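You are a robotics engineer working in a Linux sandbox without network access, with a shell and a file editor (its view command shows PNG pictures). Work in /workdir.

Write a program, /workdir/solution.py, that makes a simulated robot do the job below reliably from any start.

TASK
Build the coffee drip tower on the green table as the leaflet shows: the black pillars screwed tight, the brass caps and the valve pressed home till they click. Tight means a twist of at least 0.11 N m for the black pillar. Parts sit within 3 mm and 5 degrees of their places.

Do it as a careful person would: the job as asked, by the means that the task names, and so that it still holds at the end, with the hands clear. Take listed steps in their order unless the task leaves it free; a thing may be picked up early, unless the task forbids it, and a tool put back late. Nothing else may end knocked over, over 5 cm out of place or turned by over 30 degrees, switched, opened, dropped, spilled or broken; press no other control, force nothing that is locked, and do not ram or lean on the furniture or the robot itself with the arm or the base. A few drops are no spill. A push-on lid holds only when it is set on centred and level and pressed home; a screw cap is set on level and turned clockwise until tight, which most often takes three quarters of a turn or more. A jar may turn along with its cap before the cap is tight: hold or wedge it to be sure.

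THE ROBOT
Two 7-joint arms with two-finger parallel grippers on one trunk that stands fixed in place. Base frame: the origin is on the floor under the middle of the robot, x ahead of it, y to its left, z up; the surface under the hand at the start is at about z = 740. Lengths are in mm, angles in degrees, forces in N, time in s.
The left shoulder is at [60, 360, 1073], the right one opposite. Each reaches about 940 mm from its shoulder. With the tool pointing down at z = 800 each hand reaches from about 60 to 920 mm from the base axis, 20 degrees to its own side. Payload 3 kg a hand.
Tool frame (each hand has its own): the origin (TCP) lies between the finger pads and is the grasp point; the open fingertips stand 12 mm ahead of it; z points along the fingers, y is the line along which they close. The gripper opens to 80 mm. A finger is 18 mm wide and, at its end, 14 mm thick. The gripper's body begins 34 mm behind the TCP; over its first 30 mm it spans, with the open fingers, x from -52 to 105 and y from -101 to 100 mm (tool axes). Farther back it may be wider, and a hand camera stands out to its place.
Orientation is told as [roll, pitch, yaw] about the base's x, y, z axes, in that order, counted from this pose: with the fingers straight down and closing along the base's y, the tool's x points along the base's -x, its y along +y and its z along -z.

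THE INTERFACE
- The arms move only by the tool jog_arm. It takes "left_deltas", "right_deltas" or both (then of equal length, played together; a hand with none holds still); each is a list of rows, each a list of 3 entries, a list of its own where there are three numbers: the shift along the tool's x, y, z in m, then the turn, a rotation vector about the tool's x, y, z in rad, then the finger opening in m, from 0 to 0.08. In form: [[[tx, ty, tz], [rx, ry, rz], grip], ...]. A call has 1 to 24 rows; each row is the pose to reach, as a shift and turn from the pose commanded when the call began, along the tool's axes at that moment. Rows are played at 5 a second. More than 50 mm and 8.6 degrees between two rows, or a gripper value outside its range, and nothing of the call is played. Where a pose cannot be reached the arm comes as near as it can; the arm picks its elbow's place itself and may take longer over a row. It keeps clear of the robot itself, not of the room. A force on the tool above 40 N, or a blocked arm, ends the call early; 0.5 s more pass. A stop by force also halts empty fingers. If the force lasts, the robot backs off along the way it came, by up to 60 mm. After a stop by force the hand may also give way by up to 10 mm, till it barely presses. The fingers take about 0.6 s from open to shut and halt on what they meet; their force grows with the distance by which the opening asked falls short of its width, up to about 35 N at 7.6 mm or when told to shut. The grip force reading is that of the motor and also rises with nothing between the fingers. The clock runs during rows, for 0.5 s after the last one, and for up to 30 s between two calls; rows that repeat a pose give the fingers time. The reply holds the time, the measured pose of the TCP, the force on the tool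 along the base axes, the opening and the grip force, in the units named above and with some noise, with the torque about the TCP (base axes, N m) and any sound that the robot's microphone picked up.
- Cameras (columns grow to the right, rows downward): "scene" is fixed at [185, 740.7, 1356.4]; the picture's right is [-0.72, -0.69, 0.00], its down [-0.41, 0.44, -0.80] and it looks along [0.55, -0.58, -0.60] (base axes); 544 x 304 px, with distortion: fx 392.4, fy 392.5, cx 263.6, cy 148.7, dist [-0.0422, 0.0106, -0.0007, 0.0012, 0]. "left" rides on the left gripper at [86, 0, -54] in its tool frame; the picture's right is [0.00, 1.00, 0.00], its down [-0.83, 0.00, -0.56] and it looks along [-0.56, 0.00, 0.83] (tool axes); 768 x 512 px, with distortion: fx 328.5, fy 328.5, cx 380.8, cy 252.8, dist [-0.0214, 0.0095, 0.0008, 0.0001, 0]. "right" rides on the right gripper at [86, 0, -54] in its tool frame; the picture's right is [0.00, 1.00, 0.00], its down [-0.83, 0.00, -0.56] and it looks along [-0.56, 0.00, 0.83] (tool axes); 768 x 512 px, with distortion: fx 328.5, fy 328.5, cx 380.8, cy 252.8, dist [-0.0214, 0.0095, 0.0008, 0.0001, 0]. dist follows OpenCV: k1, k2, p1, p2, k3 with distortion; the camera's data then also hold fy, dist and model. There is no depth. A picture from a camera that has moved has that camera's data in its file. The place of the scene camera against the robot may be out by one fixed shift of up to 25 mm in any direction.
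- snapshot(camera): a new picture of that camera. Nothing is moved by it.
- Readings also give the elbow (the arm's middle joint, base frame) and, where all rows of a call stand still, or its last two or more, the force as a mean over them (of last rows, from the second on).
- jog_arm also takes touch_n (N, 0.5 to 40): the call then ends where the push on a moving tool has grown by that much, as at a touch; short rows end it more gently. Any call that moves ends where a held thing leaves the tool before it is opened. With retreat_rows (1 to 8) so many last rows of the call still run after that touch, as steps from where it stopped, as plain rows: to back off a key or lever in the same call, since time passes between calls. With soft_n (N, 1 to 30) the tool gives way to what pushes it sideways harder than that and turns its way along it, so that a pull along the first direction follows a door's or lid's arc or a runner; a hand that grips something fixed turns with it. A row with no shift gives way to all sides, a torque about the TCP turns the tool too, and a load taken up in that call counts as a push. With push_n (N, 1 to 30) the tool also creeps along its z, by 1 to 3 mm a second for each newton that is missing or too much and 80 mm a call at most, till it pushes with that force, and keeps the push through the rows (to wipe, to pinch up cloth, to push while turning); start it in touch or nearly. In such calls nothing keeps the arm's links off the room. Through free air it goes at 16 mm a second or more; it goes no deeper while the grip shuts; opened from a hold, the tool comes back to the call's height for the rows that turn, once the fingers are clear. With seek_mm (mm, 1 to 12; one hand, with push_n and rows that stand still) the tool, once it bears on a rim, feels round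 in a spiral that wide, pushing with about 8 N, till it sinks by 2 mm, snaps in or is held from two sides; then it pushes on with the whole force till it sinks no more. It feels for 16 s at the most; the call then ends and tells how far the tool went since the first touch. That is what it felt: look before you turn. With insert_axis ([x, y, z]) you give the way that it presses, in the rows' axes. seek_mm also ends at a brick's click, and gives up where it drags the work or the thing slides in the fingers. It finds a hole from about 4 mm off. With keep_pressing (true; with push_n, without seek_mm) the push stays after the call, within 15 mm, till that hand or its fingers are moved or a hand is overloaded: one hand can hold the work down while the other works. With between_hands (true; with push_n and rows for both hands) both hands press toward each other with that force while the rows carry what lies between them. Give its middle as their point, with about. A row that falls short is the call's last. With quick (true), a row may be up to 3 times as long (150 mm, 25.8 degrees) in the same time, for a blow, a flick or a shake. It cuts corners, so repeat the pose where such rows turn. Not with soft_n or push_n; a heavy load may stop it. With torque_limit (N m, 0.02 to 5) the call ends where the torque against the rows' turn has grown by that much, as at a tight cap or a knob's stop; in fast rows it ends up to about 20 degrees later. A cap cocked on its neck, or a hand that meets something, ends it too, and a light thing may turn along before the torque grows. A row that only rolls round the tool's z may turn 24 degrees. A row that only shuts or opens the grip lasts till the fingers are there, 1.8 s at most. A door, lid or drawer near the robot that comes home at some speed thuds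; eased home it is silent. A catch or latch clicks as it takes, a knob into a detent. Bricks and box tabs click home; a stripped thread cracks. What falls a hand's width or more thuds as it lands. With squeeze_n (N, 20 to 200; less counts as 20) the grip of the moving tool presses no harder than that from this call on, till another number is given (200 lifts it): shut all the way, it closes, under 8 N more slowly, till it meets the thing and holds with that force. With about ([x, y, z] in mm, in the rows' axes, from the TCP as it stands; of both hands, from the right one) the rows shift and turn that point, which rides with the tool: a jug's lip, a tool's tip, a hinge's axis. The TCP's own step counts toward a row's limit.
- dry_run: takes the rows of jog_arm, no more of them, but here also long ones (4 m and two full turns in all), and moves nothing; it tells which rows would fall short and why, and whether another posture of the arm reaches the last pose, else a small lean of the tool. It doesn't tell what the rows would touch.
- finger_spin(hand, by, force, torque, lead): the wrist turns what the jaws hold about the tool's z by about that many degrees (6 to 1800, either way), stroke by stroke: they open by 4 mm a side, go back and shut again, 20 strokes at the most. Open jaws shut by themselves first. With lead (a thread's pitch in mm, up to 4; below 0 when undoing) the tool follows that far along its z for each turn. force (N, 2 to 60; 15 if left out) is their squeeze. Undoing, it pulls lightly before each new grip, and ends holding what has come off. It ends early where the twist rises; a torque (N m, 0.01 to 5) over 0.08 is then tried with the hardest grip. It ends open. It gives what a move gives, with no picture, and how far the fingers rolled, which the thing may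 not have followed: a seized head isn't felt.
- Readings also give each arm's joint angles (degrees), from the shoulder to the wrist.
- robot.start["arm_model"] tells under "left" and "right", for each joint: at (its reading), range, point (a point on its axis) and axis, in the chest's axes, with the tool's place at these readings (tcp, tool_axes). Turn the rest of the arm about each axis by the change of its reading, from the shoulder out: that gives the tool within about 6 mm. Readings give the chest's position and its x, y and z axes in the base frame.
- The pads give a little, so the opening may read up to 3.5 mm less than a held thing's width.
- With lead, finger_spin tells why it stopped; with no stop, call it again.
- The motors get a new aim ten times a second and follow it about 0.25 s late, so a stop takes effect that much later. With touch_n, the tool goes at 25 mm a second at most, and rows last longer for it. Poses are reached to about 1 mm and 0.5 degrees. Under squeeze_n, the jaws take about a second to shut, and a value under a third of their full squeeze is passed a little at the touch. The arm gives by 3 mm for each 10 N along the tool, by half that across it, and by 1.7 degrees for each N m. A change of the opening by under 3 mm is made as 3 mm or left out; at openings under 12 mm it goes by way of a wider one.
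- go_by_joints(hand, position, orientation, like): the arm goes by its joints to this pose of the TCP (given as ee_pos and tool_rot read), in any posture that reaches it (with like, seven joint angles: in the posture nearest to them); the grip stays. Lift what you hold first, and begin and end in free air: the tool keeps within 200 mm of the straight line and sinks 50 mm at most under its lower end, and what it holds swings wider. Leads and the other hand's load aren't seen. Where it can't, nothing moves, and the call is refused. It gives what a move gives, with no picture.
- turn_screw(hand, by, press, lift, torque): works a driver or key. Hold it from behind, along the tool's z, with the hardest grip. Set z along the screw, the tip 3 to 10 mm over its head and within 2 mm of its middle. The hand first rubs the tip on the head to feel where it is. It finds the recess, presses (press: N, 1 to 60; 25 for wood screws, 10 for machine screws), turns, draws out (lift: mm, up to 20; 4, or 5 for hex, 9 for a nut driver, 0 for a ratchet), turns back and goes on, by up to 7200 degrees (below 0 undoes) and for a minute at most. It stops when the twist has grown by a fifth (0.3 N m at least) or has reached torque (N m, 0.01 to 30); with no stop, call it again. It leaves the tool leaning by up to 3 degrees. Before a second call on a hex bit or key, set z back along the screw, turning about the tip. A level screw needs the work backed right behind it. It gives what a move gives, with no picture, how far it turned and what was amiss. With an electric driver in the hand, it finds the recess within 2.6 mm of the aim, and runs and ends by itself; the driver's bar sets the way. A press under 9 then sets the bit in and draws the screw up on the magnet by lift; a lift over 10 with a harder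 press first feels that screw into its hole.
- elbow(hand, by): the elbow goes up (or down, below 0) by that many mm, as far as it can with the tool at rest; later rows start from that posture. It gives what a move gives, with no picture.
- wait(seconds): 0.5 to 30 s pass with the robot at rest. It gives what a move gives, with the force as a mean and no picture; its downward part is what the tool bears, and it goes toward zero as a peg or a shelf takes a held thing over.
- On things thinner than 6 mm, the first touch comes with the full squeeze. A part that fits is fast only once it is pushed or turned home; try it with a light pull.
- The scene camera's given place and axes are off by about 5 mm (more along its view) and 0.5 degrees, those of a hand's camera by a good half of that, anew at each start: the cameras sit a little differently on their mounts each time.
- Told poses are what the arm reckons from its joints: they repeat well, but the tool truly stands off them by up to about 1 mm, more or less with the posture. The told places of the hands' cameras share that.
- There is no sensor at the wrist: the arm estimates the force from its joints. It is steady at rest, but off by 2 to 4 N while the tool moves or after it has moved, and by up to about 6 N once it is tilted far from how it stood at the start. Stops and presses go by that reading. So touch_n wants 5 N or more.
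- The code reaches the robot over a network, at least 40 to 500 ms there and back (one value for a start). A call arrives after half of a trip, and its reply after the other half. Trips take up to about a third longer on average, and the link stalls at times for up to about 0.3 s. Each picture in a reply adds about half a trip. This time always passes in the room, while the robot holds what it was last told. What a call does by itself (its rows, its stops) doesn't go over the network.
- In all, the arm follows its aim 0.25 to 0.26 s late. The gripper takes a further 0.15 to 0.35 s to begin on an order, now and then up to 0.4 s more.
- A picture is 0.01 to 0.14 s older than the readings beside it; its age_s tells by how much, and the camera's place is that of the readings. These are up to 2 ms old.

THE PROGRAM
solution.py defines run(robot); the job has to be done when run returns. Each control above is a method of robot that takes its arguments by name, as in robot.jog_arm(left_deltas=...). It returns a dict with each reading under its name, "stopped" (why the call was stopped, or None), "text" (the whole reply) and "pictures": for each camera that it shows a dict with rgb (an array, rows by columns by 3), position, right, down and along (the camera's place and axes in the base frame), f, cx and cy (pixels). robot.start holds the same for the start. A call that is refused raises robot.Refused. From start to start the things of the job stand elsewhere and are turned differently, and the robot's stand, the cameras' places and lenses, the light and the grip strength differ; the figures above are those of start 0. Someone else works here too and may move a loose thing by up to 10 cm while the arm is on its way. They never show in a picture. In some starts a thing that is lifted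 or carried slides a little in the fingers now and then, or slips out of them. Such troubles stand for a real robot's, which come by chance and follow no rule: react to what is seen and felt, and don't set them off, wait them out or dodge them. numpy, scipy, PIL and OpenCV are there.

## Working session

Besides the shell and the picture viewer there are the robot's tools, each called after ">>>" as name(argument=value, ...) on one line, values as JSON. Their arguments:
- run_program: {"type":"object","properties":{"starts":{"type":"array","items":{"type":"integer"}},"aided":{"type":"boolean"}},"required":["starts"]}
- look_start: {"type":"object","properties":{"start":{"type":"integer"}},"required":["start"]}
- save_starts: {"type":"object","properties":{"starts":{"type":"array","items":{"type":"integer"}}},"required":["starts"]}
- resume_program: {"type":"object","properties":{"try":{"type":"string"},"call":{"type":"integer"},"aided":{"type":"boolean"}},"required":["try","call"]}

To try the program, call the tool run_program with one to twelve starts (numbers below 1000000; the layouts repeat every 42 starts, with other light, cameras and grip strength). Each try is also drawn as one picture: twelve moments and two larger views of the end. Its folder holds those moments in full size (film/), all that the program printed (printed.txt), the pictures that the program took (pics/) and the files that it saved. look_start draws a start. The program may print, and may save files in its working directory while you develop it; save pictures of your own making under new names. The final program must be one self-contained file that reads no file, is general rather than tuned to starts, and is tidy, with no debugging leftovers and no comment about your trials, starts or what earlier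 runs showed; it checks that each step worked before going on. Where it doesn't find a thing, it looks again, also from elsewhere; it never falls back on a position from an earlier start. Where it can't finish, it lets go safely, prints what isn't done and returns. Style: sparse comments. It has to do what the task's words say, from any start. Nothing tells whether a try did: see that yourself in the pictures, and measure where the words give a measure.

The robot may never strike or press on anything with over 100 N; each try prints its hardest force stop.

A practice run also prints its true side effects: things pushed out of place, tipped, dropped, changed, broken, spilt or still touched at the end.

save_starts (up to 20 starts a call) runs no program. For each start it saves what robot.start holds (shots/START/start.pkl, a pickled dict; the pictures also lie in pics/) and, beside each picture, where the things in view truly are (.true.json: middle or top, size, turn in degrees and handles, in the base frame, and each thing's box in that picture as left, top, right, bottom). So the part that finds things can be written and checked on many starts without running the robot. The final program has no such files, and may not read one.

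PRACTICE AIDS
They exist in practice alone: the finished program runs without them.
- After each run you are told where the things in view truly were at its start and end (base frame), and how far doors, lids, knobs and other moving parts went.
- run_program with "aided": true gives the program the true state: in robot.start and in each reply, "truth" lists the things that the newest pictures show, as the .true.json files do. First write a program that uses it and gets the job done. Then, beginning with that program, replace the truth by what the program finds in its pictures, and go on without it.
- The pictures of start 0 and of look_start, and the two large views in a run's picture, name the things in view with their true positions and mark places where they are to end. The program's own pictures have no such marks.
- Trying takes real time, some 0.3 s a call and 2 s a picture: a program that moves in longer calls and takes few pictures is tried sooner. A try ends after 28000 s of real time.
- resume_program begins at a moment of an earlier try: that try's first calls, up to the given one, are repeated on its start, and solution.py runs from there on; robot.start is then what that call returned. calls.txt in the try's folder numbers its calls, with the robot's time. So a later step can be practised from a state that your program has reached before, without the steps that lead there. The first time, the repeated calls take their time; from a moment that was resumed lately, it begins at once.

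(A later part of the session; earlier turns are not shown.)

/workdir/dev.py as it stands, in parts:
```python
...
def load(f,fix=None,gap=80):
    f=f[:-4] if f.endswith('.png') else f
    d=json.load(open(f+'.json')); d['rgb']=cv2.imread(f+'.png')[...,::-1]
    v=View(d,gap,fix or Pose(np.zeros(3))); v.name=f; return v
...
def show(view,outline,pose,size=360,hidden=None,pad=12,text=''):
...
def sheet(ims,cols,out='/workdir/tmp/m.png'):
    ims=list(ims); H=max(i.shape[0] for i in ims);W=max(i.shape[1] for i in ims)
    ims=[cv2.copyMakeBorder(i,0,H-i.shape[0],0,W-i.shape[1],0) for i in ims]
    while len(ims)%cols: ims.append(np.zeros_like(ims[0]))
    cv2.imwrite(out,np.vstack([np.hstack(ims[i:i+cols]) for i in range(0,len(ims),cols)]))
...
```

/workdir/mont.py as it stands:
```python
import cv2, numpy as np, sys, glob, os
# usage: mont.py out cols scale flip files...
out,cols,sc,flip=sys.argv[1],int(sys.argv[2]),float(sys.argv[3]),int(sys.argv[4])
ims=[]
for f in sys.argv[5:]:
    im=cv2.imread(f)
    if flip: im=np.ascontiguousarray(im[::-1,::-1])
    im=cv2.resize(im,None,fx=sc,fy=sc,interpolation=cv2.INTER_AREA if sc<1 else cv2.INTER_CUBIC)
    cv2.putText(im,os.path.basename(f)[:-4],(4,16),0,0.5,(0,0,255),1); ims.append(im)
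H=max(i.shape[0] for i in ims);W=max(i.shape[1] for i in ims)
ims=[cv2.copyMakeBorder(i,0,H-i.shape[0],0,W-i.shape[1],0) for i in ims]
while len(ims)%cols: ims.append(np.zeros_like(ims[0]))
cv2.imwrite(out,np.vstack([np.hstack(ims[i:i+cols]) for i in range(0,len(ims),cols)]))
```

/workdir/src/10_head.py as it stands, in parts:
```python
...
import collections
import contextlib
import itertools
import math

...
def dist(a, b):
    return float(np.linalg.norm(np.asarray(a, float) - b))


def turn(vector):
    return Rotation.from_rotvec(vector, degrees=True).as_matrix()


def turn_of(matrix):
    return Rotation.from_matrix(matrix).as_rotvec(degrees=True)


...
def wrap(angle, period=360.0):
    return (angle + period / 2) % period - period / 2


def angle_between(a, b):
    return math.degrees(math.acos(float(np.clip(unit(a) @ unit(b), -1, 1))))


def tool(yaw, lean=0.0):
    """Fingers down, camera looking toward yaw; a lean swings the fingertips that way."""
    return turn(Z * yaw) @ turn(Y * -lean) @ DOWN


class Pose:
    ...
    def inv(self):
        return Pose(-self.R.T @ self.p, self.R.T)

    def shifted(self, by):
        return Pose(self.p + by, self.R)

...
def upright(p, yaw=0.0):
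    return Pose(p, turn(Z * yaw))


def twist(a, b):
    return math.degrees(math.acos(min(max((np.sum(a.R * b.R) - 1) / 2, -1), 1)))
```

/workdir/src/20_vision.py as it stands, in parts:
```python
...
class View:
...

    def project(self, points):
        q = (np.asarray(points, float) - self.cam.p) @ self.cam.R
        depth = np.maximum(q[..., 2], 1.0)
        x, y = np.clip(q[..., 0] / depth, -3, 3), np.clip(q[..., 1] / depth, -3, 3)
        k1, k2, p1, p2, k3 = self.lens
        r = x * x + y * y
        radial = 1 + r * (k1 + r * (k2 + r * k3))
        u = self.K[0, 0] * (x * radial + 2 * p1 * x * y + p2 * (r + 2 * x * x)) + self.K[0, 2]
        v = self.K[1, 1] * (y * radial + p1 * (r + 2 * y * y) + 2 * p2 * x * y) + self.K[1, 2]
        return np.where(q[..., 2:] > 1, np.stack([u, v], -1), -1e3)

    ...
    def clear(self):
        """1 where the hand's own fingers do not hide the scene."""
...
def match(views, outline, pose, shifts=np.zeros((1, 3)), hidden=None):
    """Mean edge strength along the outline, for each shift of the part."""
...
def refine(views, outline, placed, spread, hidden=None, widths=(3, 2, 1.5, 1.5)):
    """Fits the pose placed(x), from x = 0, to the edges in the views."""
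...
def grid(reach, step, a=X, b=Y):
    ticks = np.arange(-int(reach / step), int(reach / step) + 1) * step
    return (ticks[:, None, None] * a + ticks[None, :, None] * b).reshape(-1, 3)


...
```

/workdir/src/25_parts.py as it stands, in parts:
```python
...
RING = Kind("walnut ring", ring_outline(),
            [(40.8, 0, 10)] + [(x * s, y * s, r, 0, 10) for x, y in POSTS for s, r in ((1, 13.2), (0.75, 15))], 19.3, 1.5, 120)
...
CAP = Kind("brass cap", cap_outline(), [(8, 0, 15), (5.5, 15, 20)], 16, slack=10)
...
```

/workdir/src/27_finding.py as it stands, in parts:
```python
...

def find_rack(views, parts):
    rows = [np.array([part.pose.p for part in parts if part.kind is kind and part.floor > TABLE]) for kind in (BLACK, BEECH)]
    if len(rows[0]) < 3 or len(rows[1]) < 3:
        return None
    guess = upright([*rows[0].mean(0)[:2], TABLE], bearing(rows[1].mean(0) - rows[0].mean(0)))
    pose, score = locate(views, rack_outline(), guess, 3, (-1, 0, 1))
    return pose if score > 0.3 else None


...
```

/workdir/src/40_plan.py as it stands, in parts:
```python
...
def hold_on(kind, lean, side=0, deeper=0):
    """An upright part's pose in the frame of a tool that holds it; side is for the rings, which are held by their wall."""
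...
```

```bash
cd /workdir && grep -v checkpoint runs/023_start37/log.txt | cut -c1-170 | tail -30 | head -12;  grep -v checkpoint runs/023_start0/log.txt | cut -c1-170 | sed -n 33,118p | grep -E "hold \[.*steady|short|tower|seat" | cut -c1-100 | awk '{printf "%s%s",$0,(/seat/?"\n":" ")}' | sed 's/  */ /g; s/array//g; s/\(0\.[0-9][0-9]\)[0-9]*/\1/g' | cut -c1-260; python3 mont.py tmp/m.png 3 0.85 0 runs/023_start37/d03[6-8]*.jpg runs/023_start0/d04[137]*.jpg
```

```text
  tower [575.6   7.2] -8.5 guides [-0.   0.1] 0.1 score 0.72 0.76 d037
    [jog_arm left 822s] touch z 993.6 F [ 1.3  0.6 -1.4] gap 18.2
  hold [ 5.7  0.1 -9.1] [  0.1 -13.1   0.3] steady 0.31 slid 0.39 gap 18.2 [ 574.2    8.6 1042.2] T[590.0, 4.0, 1035.0] tilt 8
  tower [575.4   7.8] -8.2 guides [-0.1  0.2] 0.1 score 0.69 0.77 d038
    [jog_arm left 829s] touch z 1000.6 F [ 0.   1.1 -0.2] gap 17.6
  hold [-3.7 -0.3  8.4] [ 0.  -8.4  0.3] steady 0.19 slid 0.50 gap 17.6 [ 575.1    8.8 1022.3] T[591.0, 5.0, 1022.0] tilt 9
  tower [575.7   7.2] -10.1 guides [-0.2  0. ] -0.1 score 0.59 0.44 d039
    [jog_arm left 835s] touch z 1007.8 F [-0.2  1.8 -1.8] gap 17.6
  hold [-0.9 -0.3  0.2] [-0.3 -0.1  0.8] steady 0.57 slid 0.54 gap 17.6 [ 577.6    6.7 1032.2] T[593.0, 3.0, 1030.0] tilt 2
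  tower [576.1   6.8] -4.6 guides [0. 0.] 0.0 score 0.70 0.00 d040
    [jog_arm left 842s] touch z 1008.2 F [-0.2  2.7 -1.6] gap 17.6
  hold [-0.5 -0.1  0.4] [0.2 0.4 0.4] steady 0.67 slid 0.69 gap 17.6 [ 575.3    7.4 1031.6] T[591.0, 6.0, 1030.0] tilt 1
 seat (0.82, ([-1.4, -0.8])) T[640.0, 66.0, 825.0] tilt 0 d009
 hold [ 0.4 -0.8 -0.1] [0.1 0.2 0. ] steady 0.74 slid 0.74 gap 46.3 [675.6 112.1 926.7] T[676.0, 11 tower [676.9 110.7] -11.1 guides [0.1 0. ] 0.0 score 0.77 0.77 d011 inserted: short 0.2 seat (0.78, ([1. , 0.2])) T[678.0, 111.0, 797.0] tilt 0 d012
 hold [-0.4 -0.3 -0.2] [-0.2 -0.2 1.3] steady 0.69 slid 0.50 gap 18.0 [677.5 110.9 927.2] T[673.0, tower [677. 109.7] -11.3 guides [-0. 0.2] 0.0 score 0.70 0.69 d014 inserted: short 0.6 seat (0.74, ([-0.4, -0. ])) T[672.0, 124.0, 868.0] tilt 0 d015
 hold [-0.1 0.1 -0. ] [-0.1 -0. 0. ] steady 0.56 slid 0.56 gap 55.2 [677.5 108.6 941.9] T[678.0, tower [677. 110.1] -10.4 guides [-0.3 -0.2] -0.0 score 0.72 0.73 d017 inserted: short 0.2 seat (0.67, ([-0.4, -0.4])) T[677.0, 110.0, 889.0] tilt 0 d018
 hold [ 0.1 -0.1 0. ] [ 0.1 -0.2 0. ] steady 0.67 slid 0.67 gap 11.5 [677.4 110.4 987.4] T[678.0, tower [676.8 109.9] -10.5 guides [-0.1 -0.1] -0.0 score 0.72 0.71 d020 inserted: short 0.1 seat (0.0, ([-4., -4.])) T[677.0, 110.0, 886.0] tilt 0 d021
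 hold [ 2.5 0.2 -3.6] [0.1 1.3 0. ] steady 0.44 slid 0.59 gap 53.5 [674. 107.9 969.1] T[676.0, 11 tower [676.9 109.3] -11.0 guides [ 0.2 -0.1] -0.0 score 0.70 0.72 d023 hold [-1.9 0.5 1.6] [-0.2 -0.8 0. ] steady 0.61 slid 0.70 gap 53.5 [678.5 109.6 964.5] T[67
 hold [-0.1 -0.4 -0.2] [-0.2 0.1 0. ] steady 0.78 slid 0.78 gap 19.9 [735.4 97.4 981.2] T[736.0, tower [678. 110.1] -11.1 guides [-0.8 0.1] 0.0 score 0.59 0.74 d027 inserted: short 0.3 seat (0.78, ([-1. , -0.1])) T[734.0, 99.0, 933.0] tilt 0 d028
 hold [ 0.2 -0.6 -0. ] [-0.4 0.3 0. ] steady 0.79 slid 0.81 gap 19.9 [658.7 164.8 981.3] T[659.0, tower [677.4 110.2] -11.0 guides [-0.4 -0.1] 0.0 score 0.67 0.70 d030 inserted: short 0.2 seat (0.82, ([-0.3, -0.7])) T[658.0, 165.0, 933.0] tilt 0 d031
 hold [-0.8 -0.3 -0.5] [-0.1 0.4 0. ] steady 0.77 slid 0.80 gap 19.9 [639.9 66.1 982.3] T[640.0, tower [677. 109.3] -11.1 guides [-0. -0.1] 0.0 score 0.70 0.64 d033 inserted: short 0.6 seat (0.79, ([ 0.5, -0.2])) T[639.0, 66.0, 933.0] tilt 0 d034
 hold [ 0.2 -0.3 0. ] [-0.4 -0.1 1.4] steady 0.76 slid 0.48 gap 18.0 [ 675.6 109.5 1031.9] T[666 tower [676.7 109.9] -10.8 guides [ 0. -0.] 0.0 score 0.70 0.81 d036 inserted: short 0.2 seat (0.78, ([ 0.4, -0.7])) T[668.0, 98.0, 978.0] tilt 0 d037
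 hold [-2.7 -0.2 1. ] [ 0.1 -0.1 -0.2] steady 0.32 slid 0.85 gap 14.9 [ 733.2 100.9 1019.3] T[734 tower [676.7 109.9] -10.8 guides [ 0.2 -1.5] -0.0 score 0.51 0.61 d039 hold [ 0. -0.1 -0. ] [ 0. -0. -0.] steady 0.85 slid 0.87 gap 14.9 [ 734. 96.3 1016.6] T[734
```

View /workdir/tmp/m.png

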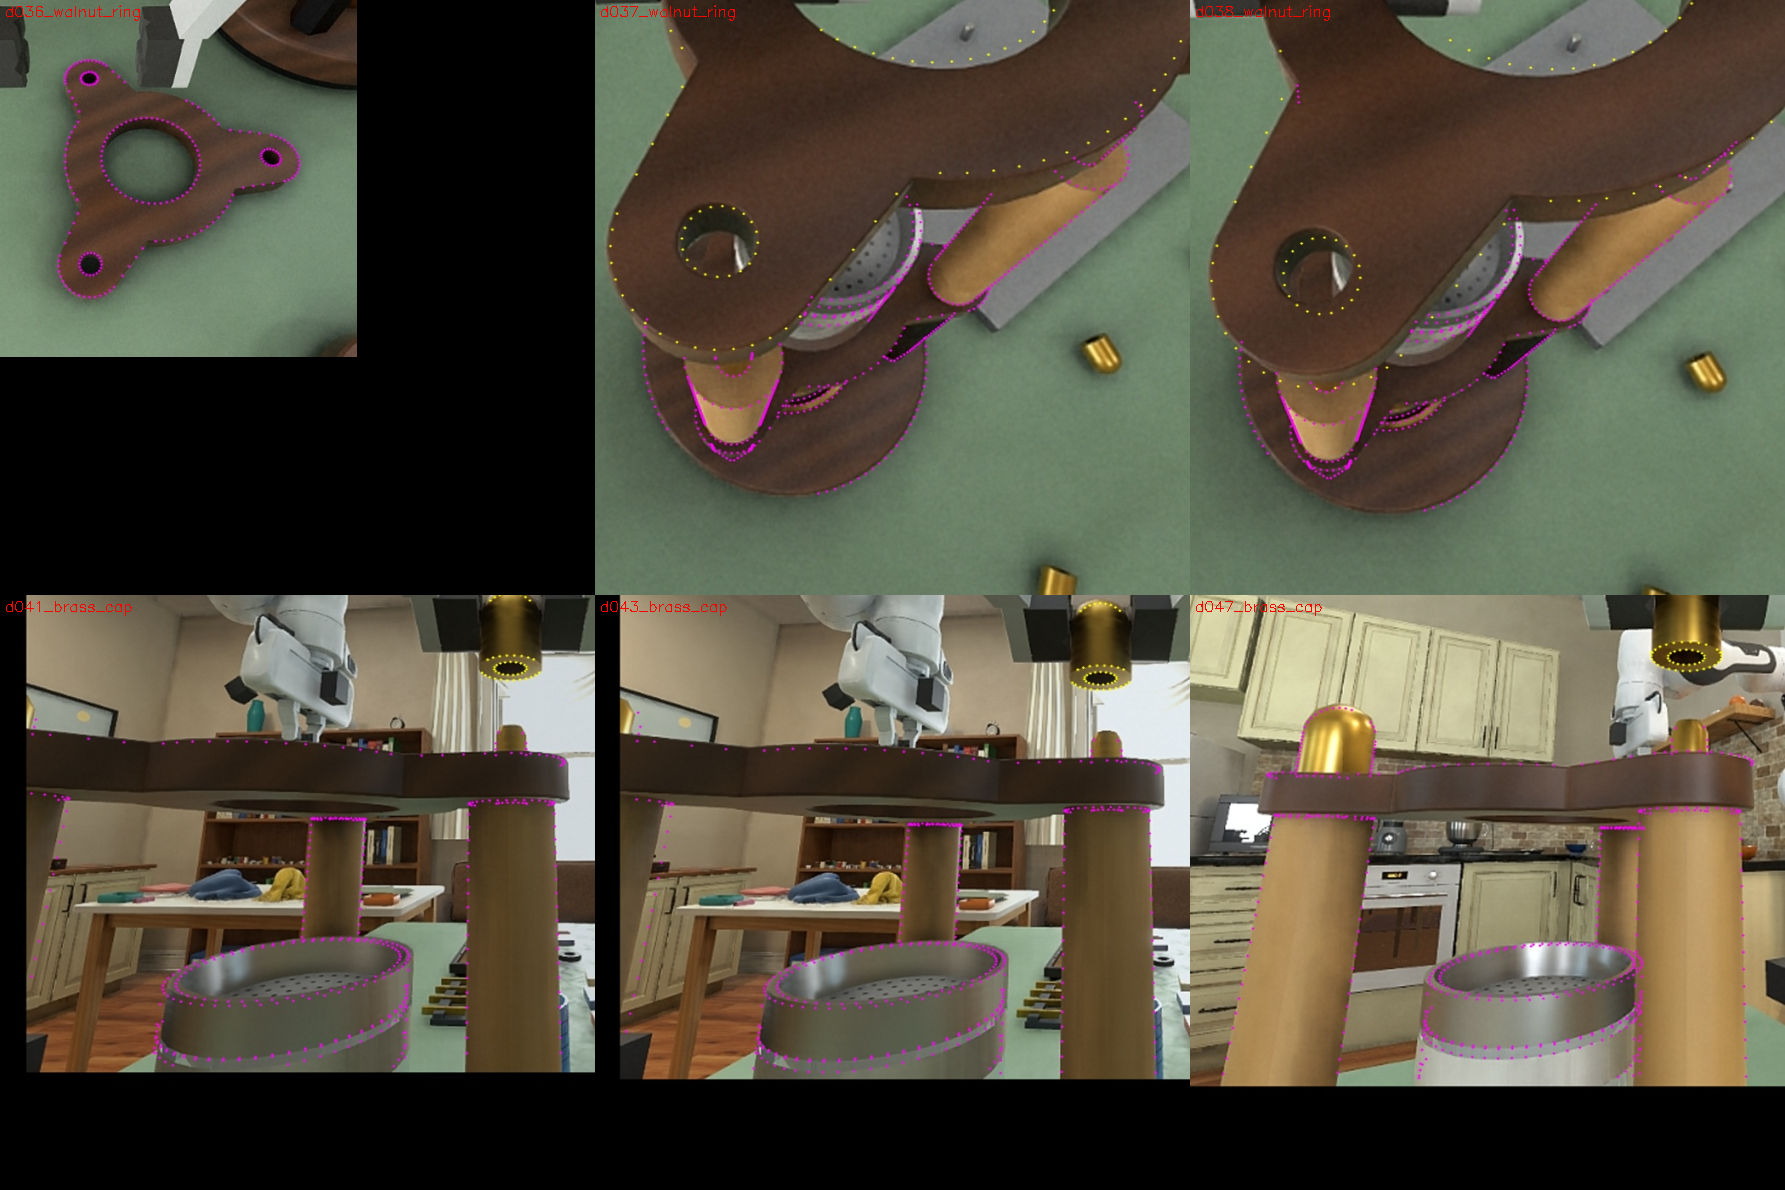

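```bash
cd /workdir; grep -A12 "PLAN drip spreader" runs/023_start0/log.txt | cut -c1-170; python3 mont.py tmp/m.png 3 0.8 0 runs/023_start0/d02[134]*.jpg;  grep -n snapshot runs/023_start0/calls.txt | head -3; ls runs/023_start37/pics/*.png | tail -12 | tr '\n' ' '
```

```text
PLAN drip spreader right cost 10.6 pick [ 789.4 -100.8  748.2] 135/6 put 35/6 0.9s
  likeness 0.86 [ 788.8 -100.7  748.2] T[790.0, -100.0, 748.0] tilt 0 d022
  took: moved [-0.5  0.   0. ] gap 53.5 hold [ 0.3 -1.1 -0.6] [0. 0. 0.]
  hold [ 2.5  0.2 -3.6] [0.1 1.3 0. ] steady 0.44 slid 0.59 gap 53.5 [674.  107.9 969.1] T[676.0, 111.0, 966.0] tilt 0
  tower [676.9 109.3] -11.0 guides [ 0.2 -0.1] -0.0 score 0.70 0.72 d023
    [jog_arm right 671s] touch z 937.4 F [2.  2.7 0.6] gap 53.5
  hold [-1.9  0.5  1.6] [-0.2 -0.8  0. ] steady 0.61 slid 0.70 gap 53.5 [678.5 109.6 964.5] T[679.0, 111.0, 963.0] tilt 1
  tower [677.  109.7] -11.1 guides [ 0.3 -0.1] -0.0 score 0.63 0.48 d024
    [jog_arm right 679s] touch z 936.7 F [1.  2.7 1.3] gap 53.5
  inserted: short 1.8
  seat (0.7621637601829998, array([2.1, 0.6])) T[679.0, 110.0, 925.0] tilt 0 d025
== checkpoint 08 clock 683.0 wall 676
PLAN beech pillar left cost 2.3 pick [691.2 -74.1 811.1] -75/6 put -26/6 2.3s
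3:3 5.7 s snapshot
5:5 8.0 s snapshot
7:7 10.6 s snapshot
runs/023_start37/pics/281_right.png runs/023_start37/pics/284_left.png runs/023_start37/pics/291_left.png runs/023_start37/pics/296_left.png runs/023_start37/pics/301_left.png runs/023_start37/pics/307_left.png runs/023_start37/pics/312_left.png runs/023_start37/pics/317_left.png runs/023_start37/pics/322_left.png runs/023_start37/pics/327_left.png runs/023_start37/pics/332_left.png runs/023_start37/pics/337_left.png 
```

View /workdir/tmp/m.png

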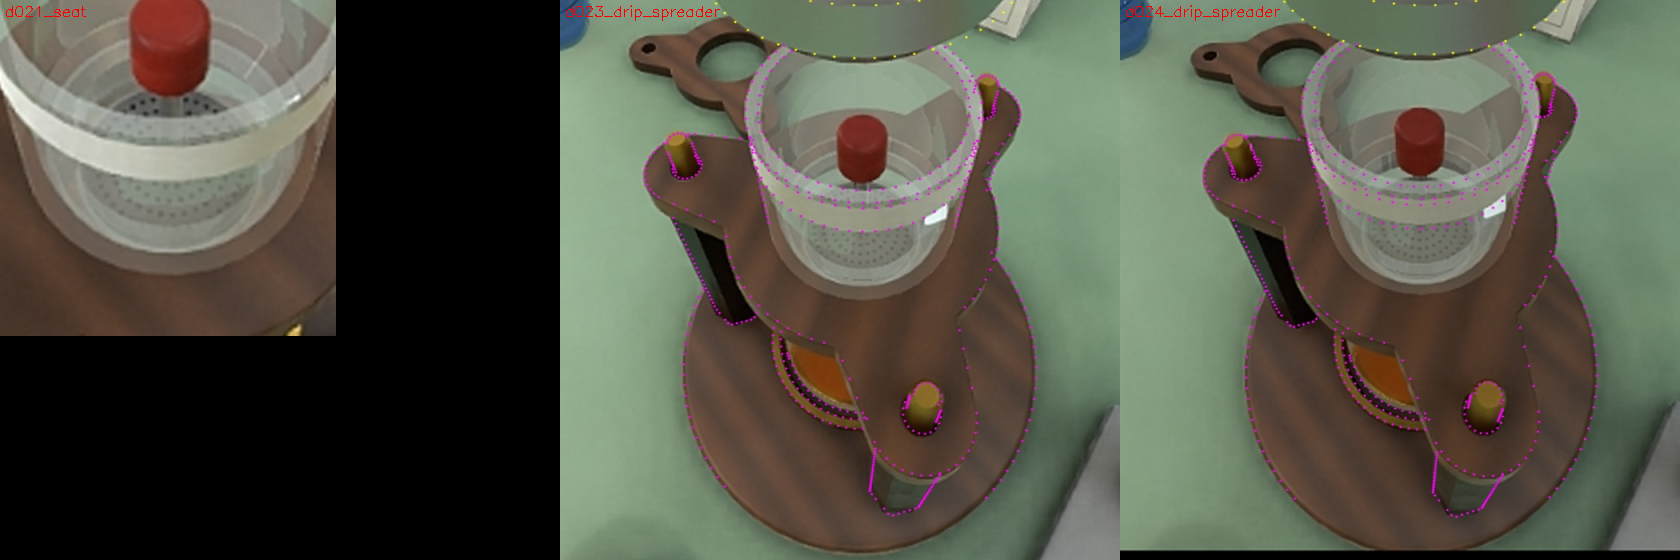

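```bash
cd /workdir && python3 - <<'EOF'
s=open('src/20_vision.py').read()
s=s.replace('''    def project(self, points):''','''    def shrunk(self, by):
        """The same view with fewer pixels, in which edges are found from farther off."""
        small = copy.copy(self)
        size = (self.rgb.shape[1] // by, self.rgb.shape[0] // by)
        small.rgb = cv2.resize(self.rgb[:size[1] * by, :size[0] * by], size, interpolation=cv2.INTER_AREA)
        small.K = np.array([[1, 0, (1 - by) / 2], [0, 1, (1 - by) / 2], [0, 0, by]]) @ self.K / by
        small._clear = np.pad(self.clear[by::by, by::by][:size[1] - 2, :size[0] - 2], 1)
        small._tensor = small._colours = None
        return small

    def project(self, points):''')
open('src/20_vision.py','w').write(s)
s=open('src/10_head.py').read()
s=s.replace("import contextlib\n","import contextlib\nimport copy\n")
open('src/10_head.py','w').write(s)
s=open('src/27_finding.py').read()
s=s.replace('''def find_rack(''','''def fit_hold(view, kind, hold):
    """How a part sits in the fingers, where it may have slid or tipped since it sat at hold; and how well that matches."""
    outline, coarse = kind.outline, view.shrunk(4)

    def fitted(seen, start, play):
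        spread = (play, 0.4, play, 0.5, 1.5 * play, 0.7 if kind in (CAP, RING) else 1e-3, 3 if kind.period else 1e-3)
        pose = refine([seen], outline, lambda x: view.tool @ Pose(x[:3], turn(x[3:6])) @ start @ upright(np.zeros(3), x[6]), spread)
        return view.tool.inv() @ pose

    def merit(other):
        return match([view], outline, view.tool @ other)[0] - 0.012 * min(dist(other.p, hold.p), 6) - 0.004 * min(twist(other, hold), 10)

    shifts, spins = grid(12, 1.5, X, Z), np.arange(-12, 13, 3) if kind is RING else (0,)
    tipped = [Pose(np.zeros(3), turn(Y * a)) @ hold @ upright(np.zeros(3), spin) for a in np.arange(-24, 25, 3) for spin in spins]
    scores = np.array([match([coarse], outline, view.tool @ h, shifts @ view.tool.R.T) for h in tipped])
    starts = [tipped[i].shifted(shifts[scores[i].argmax()]) for i in np.argsort(-scores.max(1))[:5]]
    best = max([fitted(view, hold, 0.4)] + [fitted(view, fitted(coarse, start, 1.5), 1) for start in [hold] + starts], key=merit)
    return best, float(match([view], outline, view.tool @ best)[0])


def find_rack(''')
open('src/27_finding.py','w').write(s)
EOF
cat > tmp/t9.py <<'EOF'
exec(open('/workdir/dev.py').read())
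st=pickle.load(open('runs/023_start37/cp_00.pkl','rb'))[1]; ims=[]
for side in (1,-1):
  h=hold_on(RING,-10,side); v=load('runs/023_start37/pics/291_left.png',Pose(*st['fix']['left']),17.9)
  if dist((v.tool@h).p[:2],(577,7))<10: break
h0=h
for n in (291,296,301,307,312,317):
    v=load(f'runs/023_start37/pics/{n}_left.png',Pose(*st['fix']['left']),17.9); t=time.time()
    h,s=fit_hold(v,RING,h); d=h0.inv()@h; P=v.tool@h
    print(n,'%.2f %.1fs'%(s,time.time()-t),h.p-h0.p,turn_of(d.R),P(Z*5),'yaw %.1f tilt %.1f'%(wrap(P.yaw,120),angle_between(P.axis,Z))); ims.append(show(v,RING.outline,P,480))
sheet(ims,3)
EOF
python3 tmp/t9.py; grep "hold .*steady" runs/023_start37/log.txt | tail -10 | head -6 | sed 's/.*T\[/T[/'
```

```text
291 0.75 1.3s [ 1.07 -0.85  0.06] [ 0.06 -0.55 -2.45] [ 575.82    7.16 1032.03] yaw -10.8 tilt 0.5
296 0.42 1.1s [ 0.01 -0.44  0.76] [-1.86 -4.61 -3.25] [ 574.72    6.66 1030.99] yaw -11.0 tilt 4.7
301 0.75 1.1s [-2.96 -1.06 -0.26] [-12.07 -18.86  -2.9 ] [ 574.95    7.35 1020.26] yaw -9.5 tilt 9.1
307 0.78 1.1s [-3.06 -1.06 -0.09] [-11.97 -18.36  -2.68] [ 577.23    5.76 1030.42] yaw -11.9 tilt 1.8
312 0.78 1.1s [-3.06 -1.06 -0.04] [-11.81 -18.25  -2.6 ] [ 575.06    6.55 1030.07] yaw -4.6 tilt 1.5
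317 0.79 1.1s [-3.04 -1.02 -0.03] [-11.67 -18.29  -2.59] [ 575.85    7.56 1030.48] yaw -5.1 tilt 0.8
T[592.0, 4.0, 1032.0] tilt 0
T[590.0, 4.0, 1035.0] tilt 8
T[591.0, 5.0, 1022.0] tilt 9
T[593.0, 3.0, 1030.0] tilt 2
T[591.0, 6.0, 1030.0] tilt 1
T[592.0, 7.0, 1030.0] tilt 1
```

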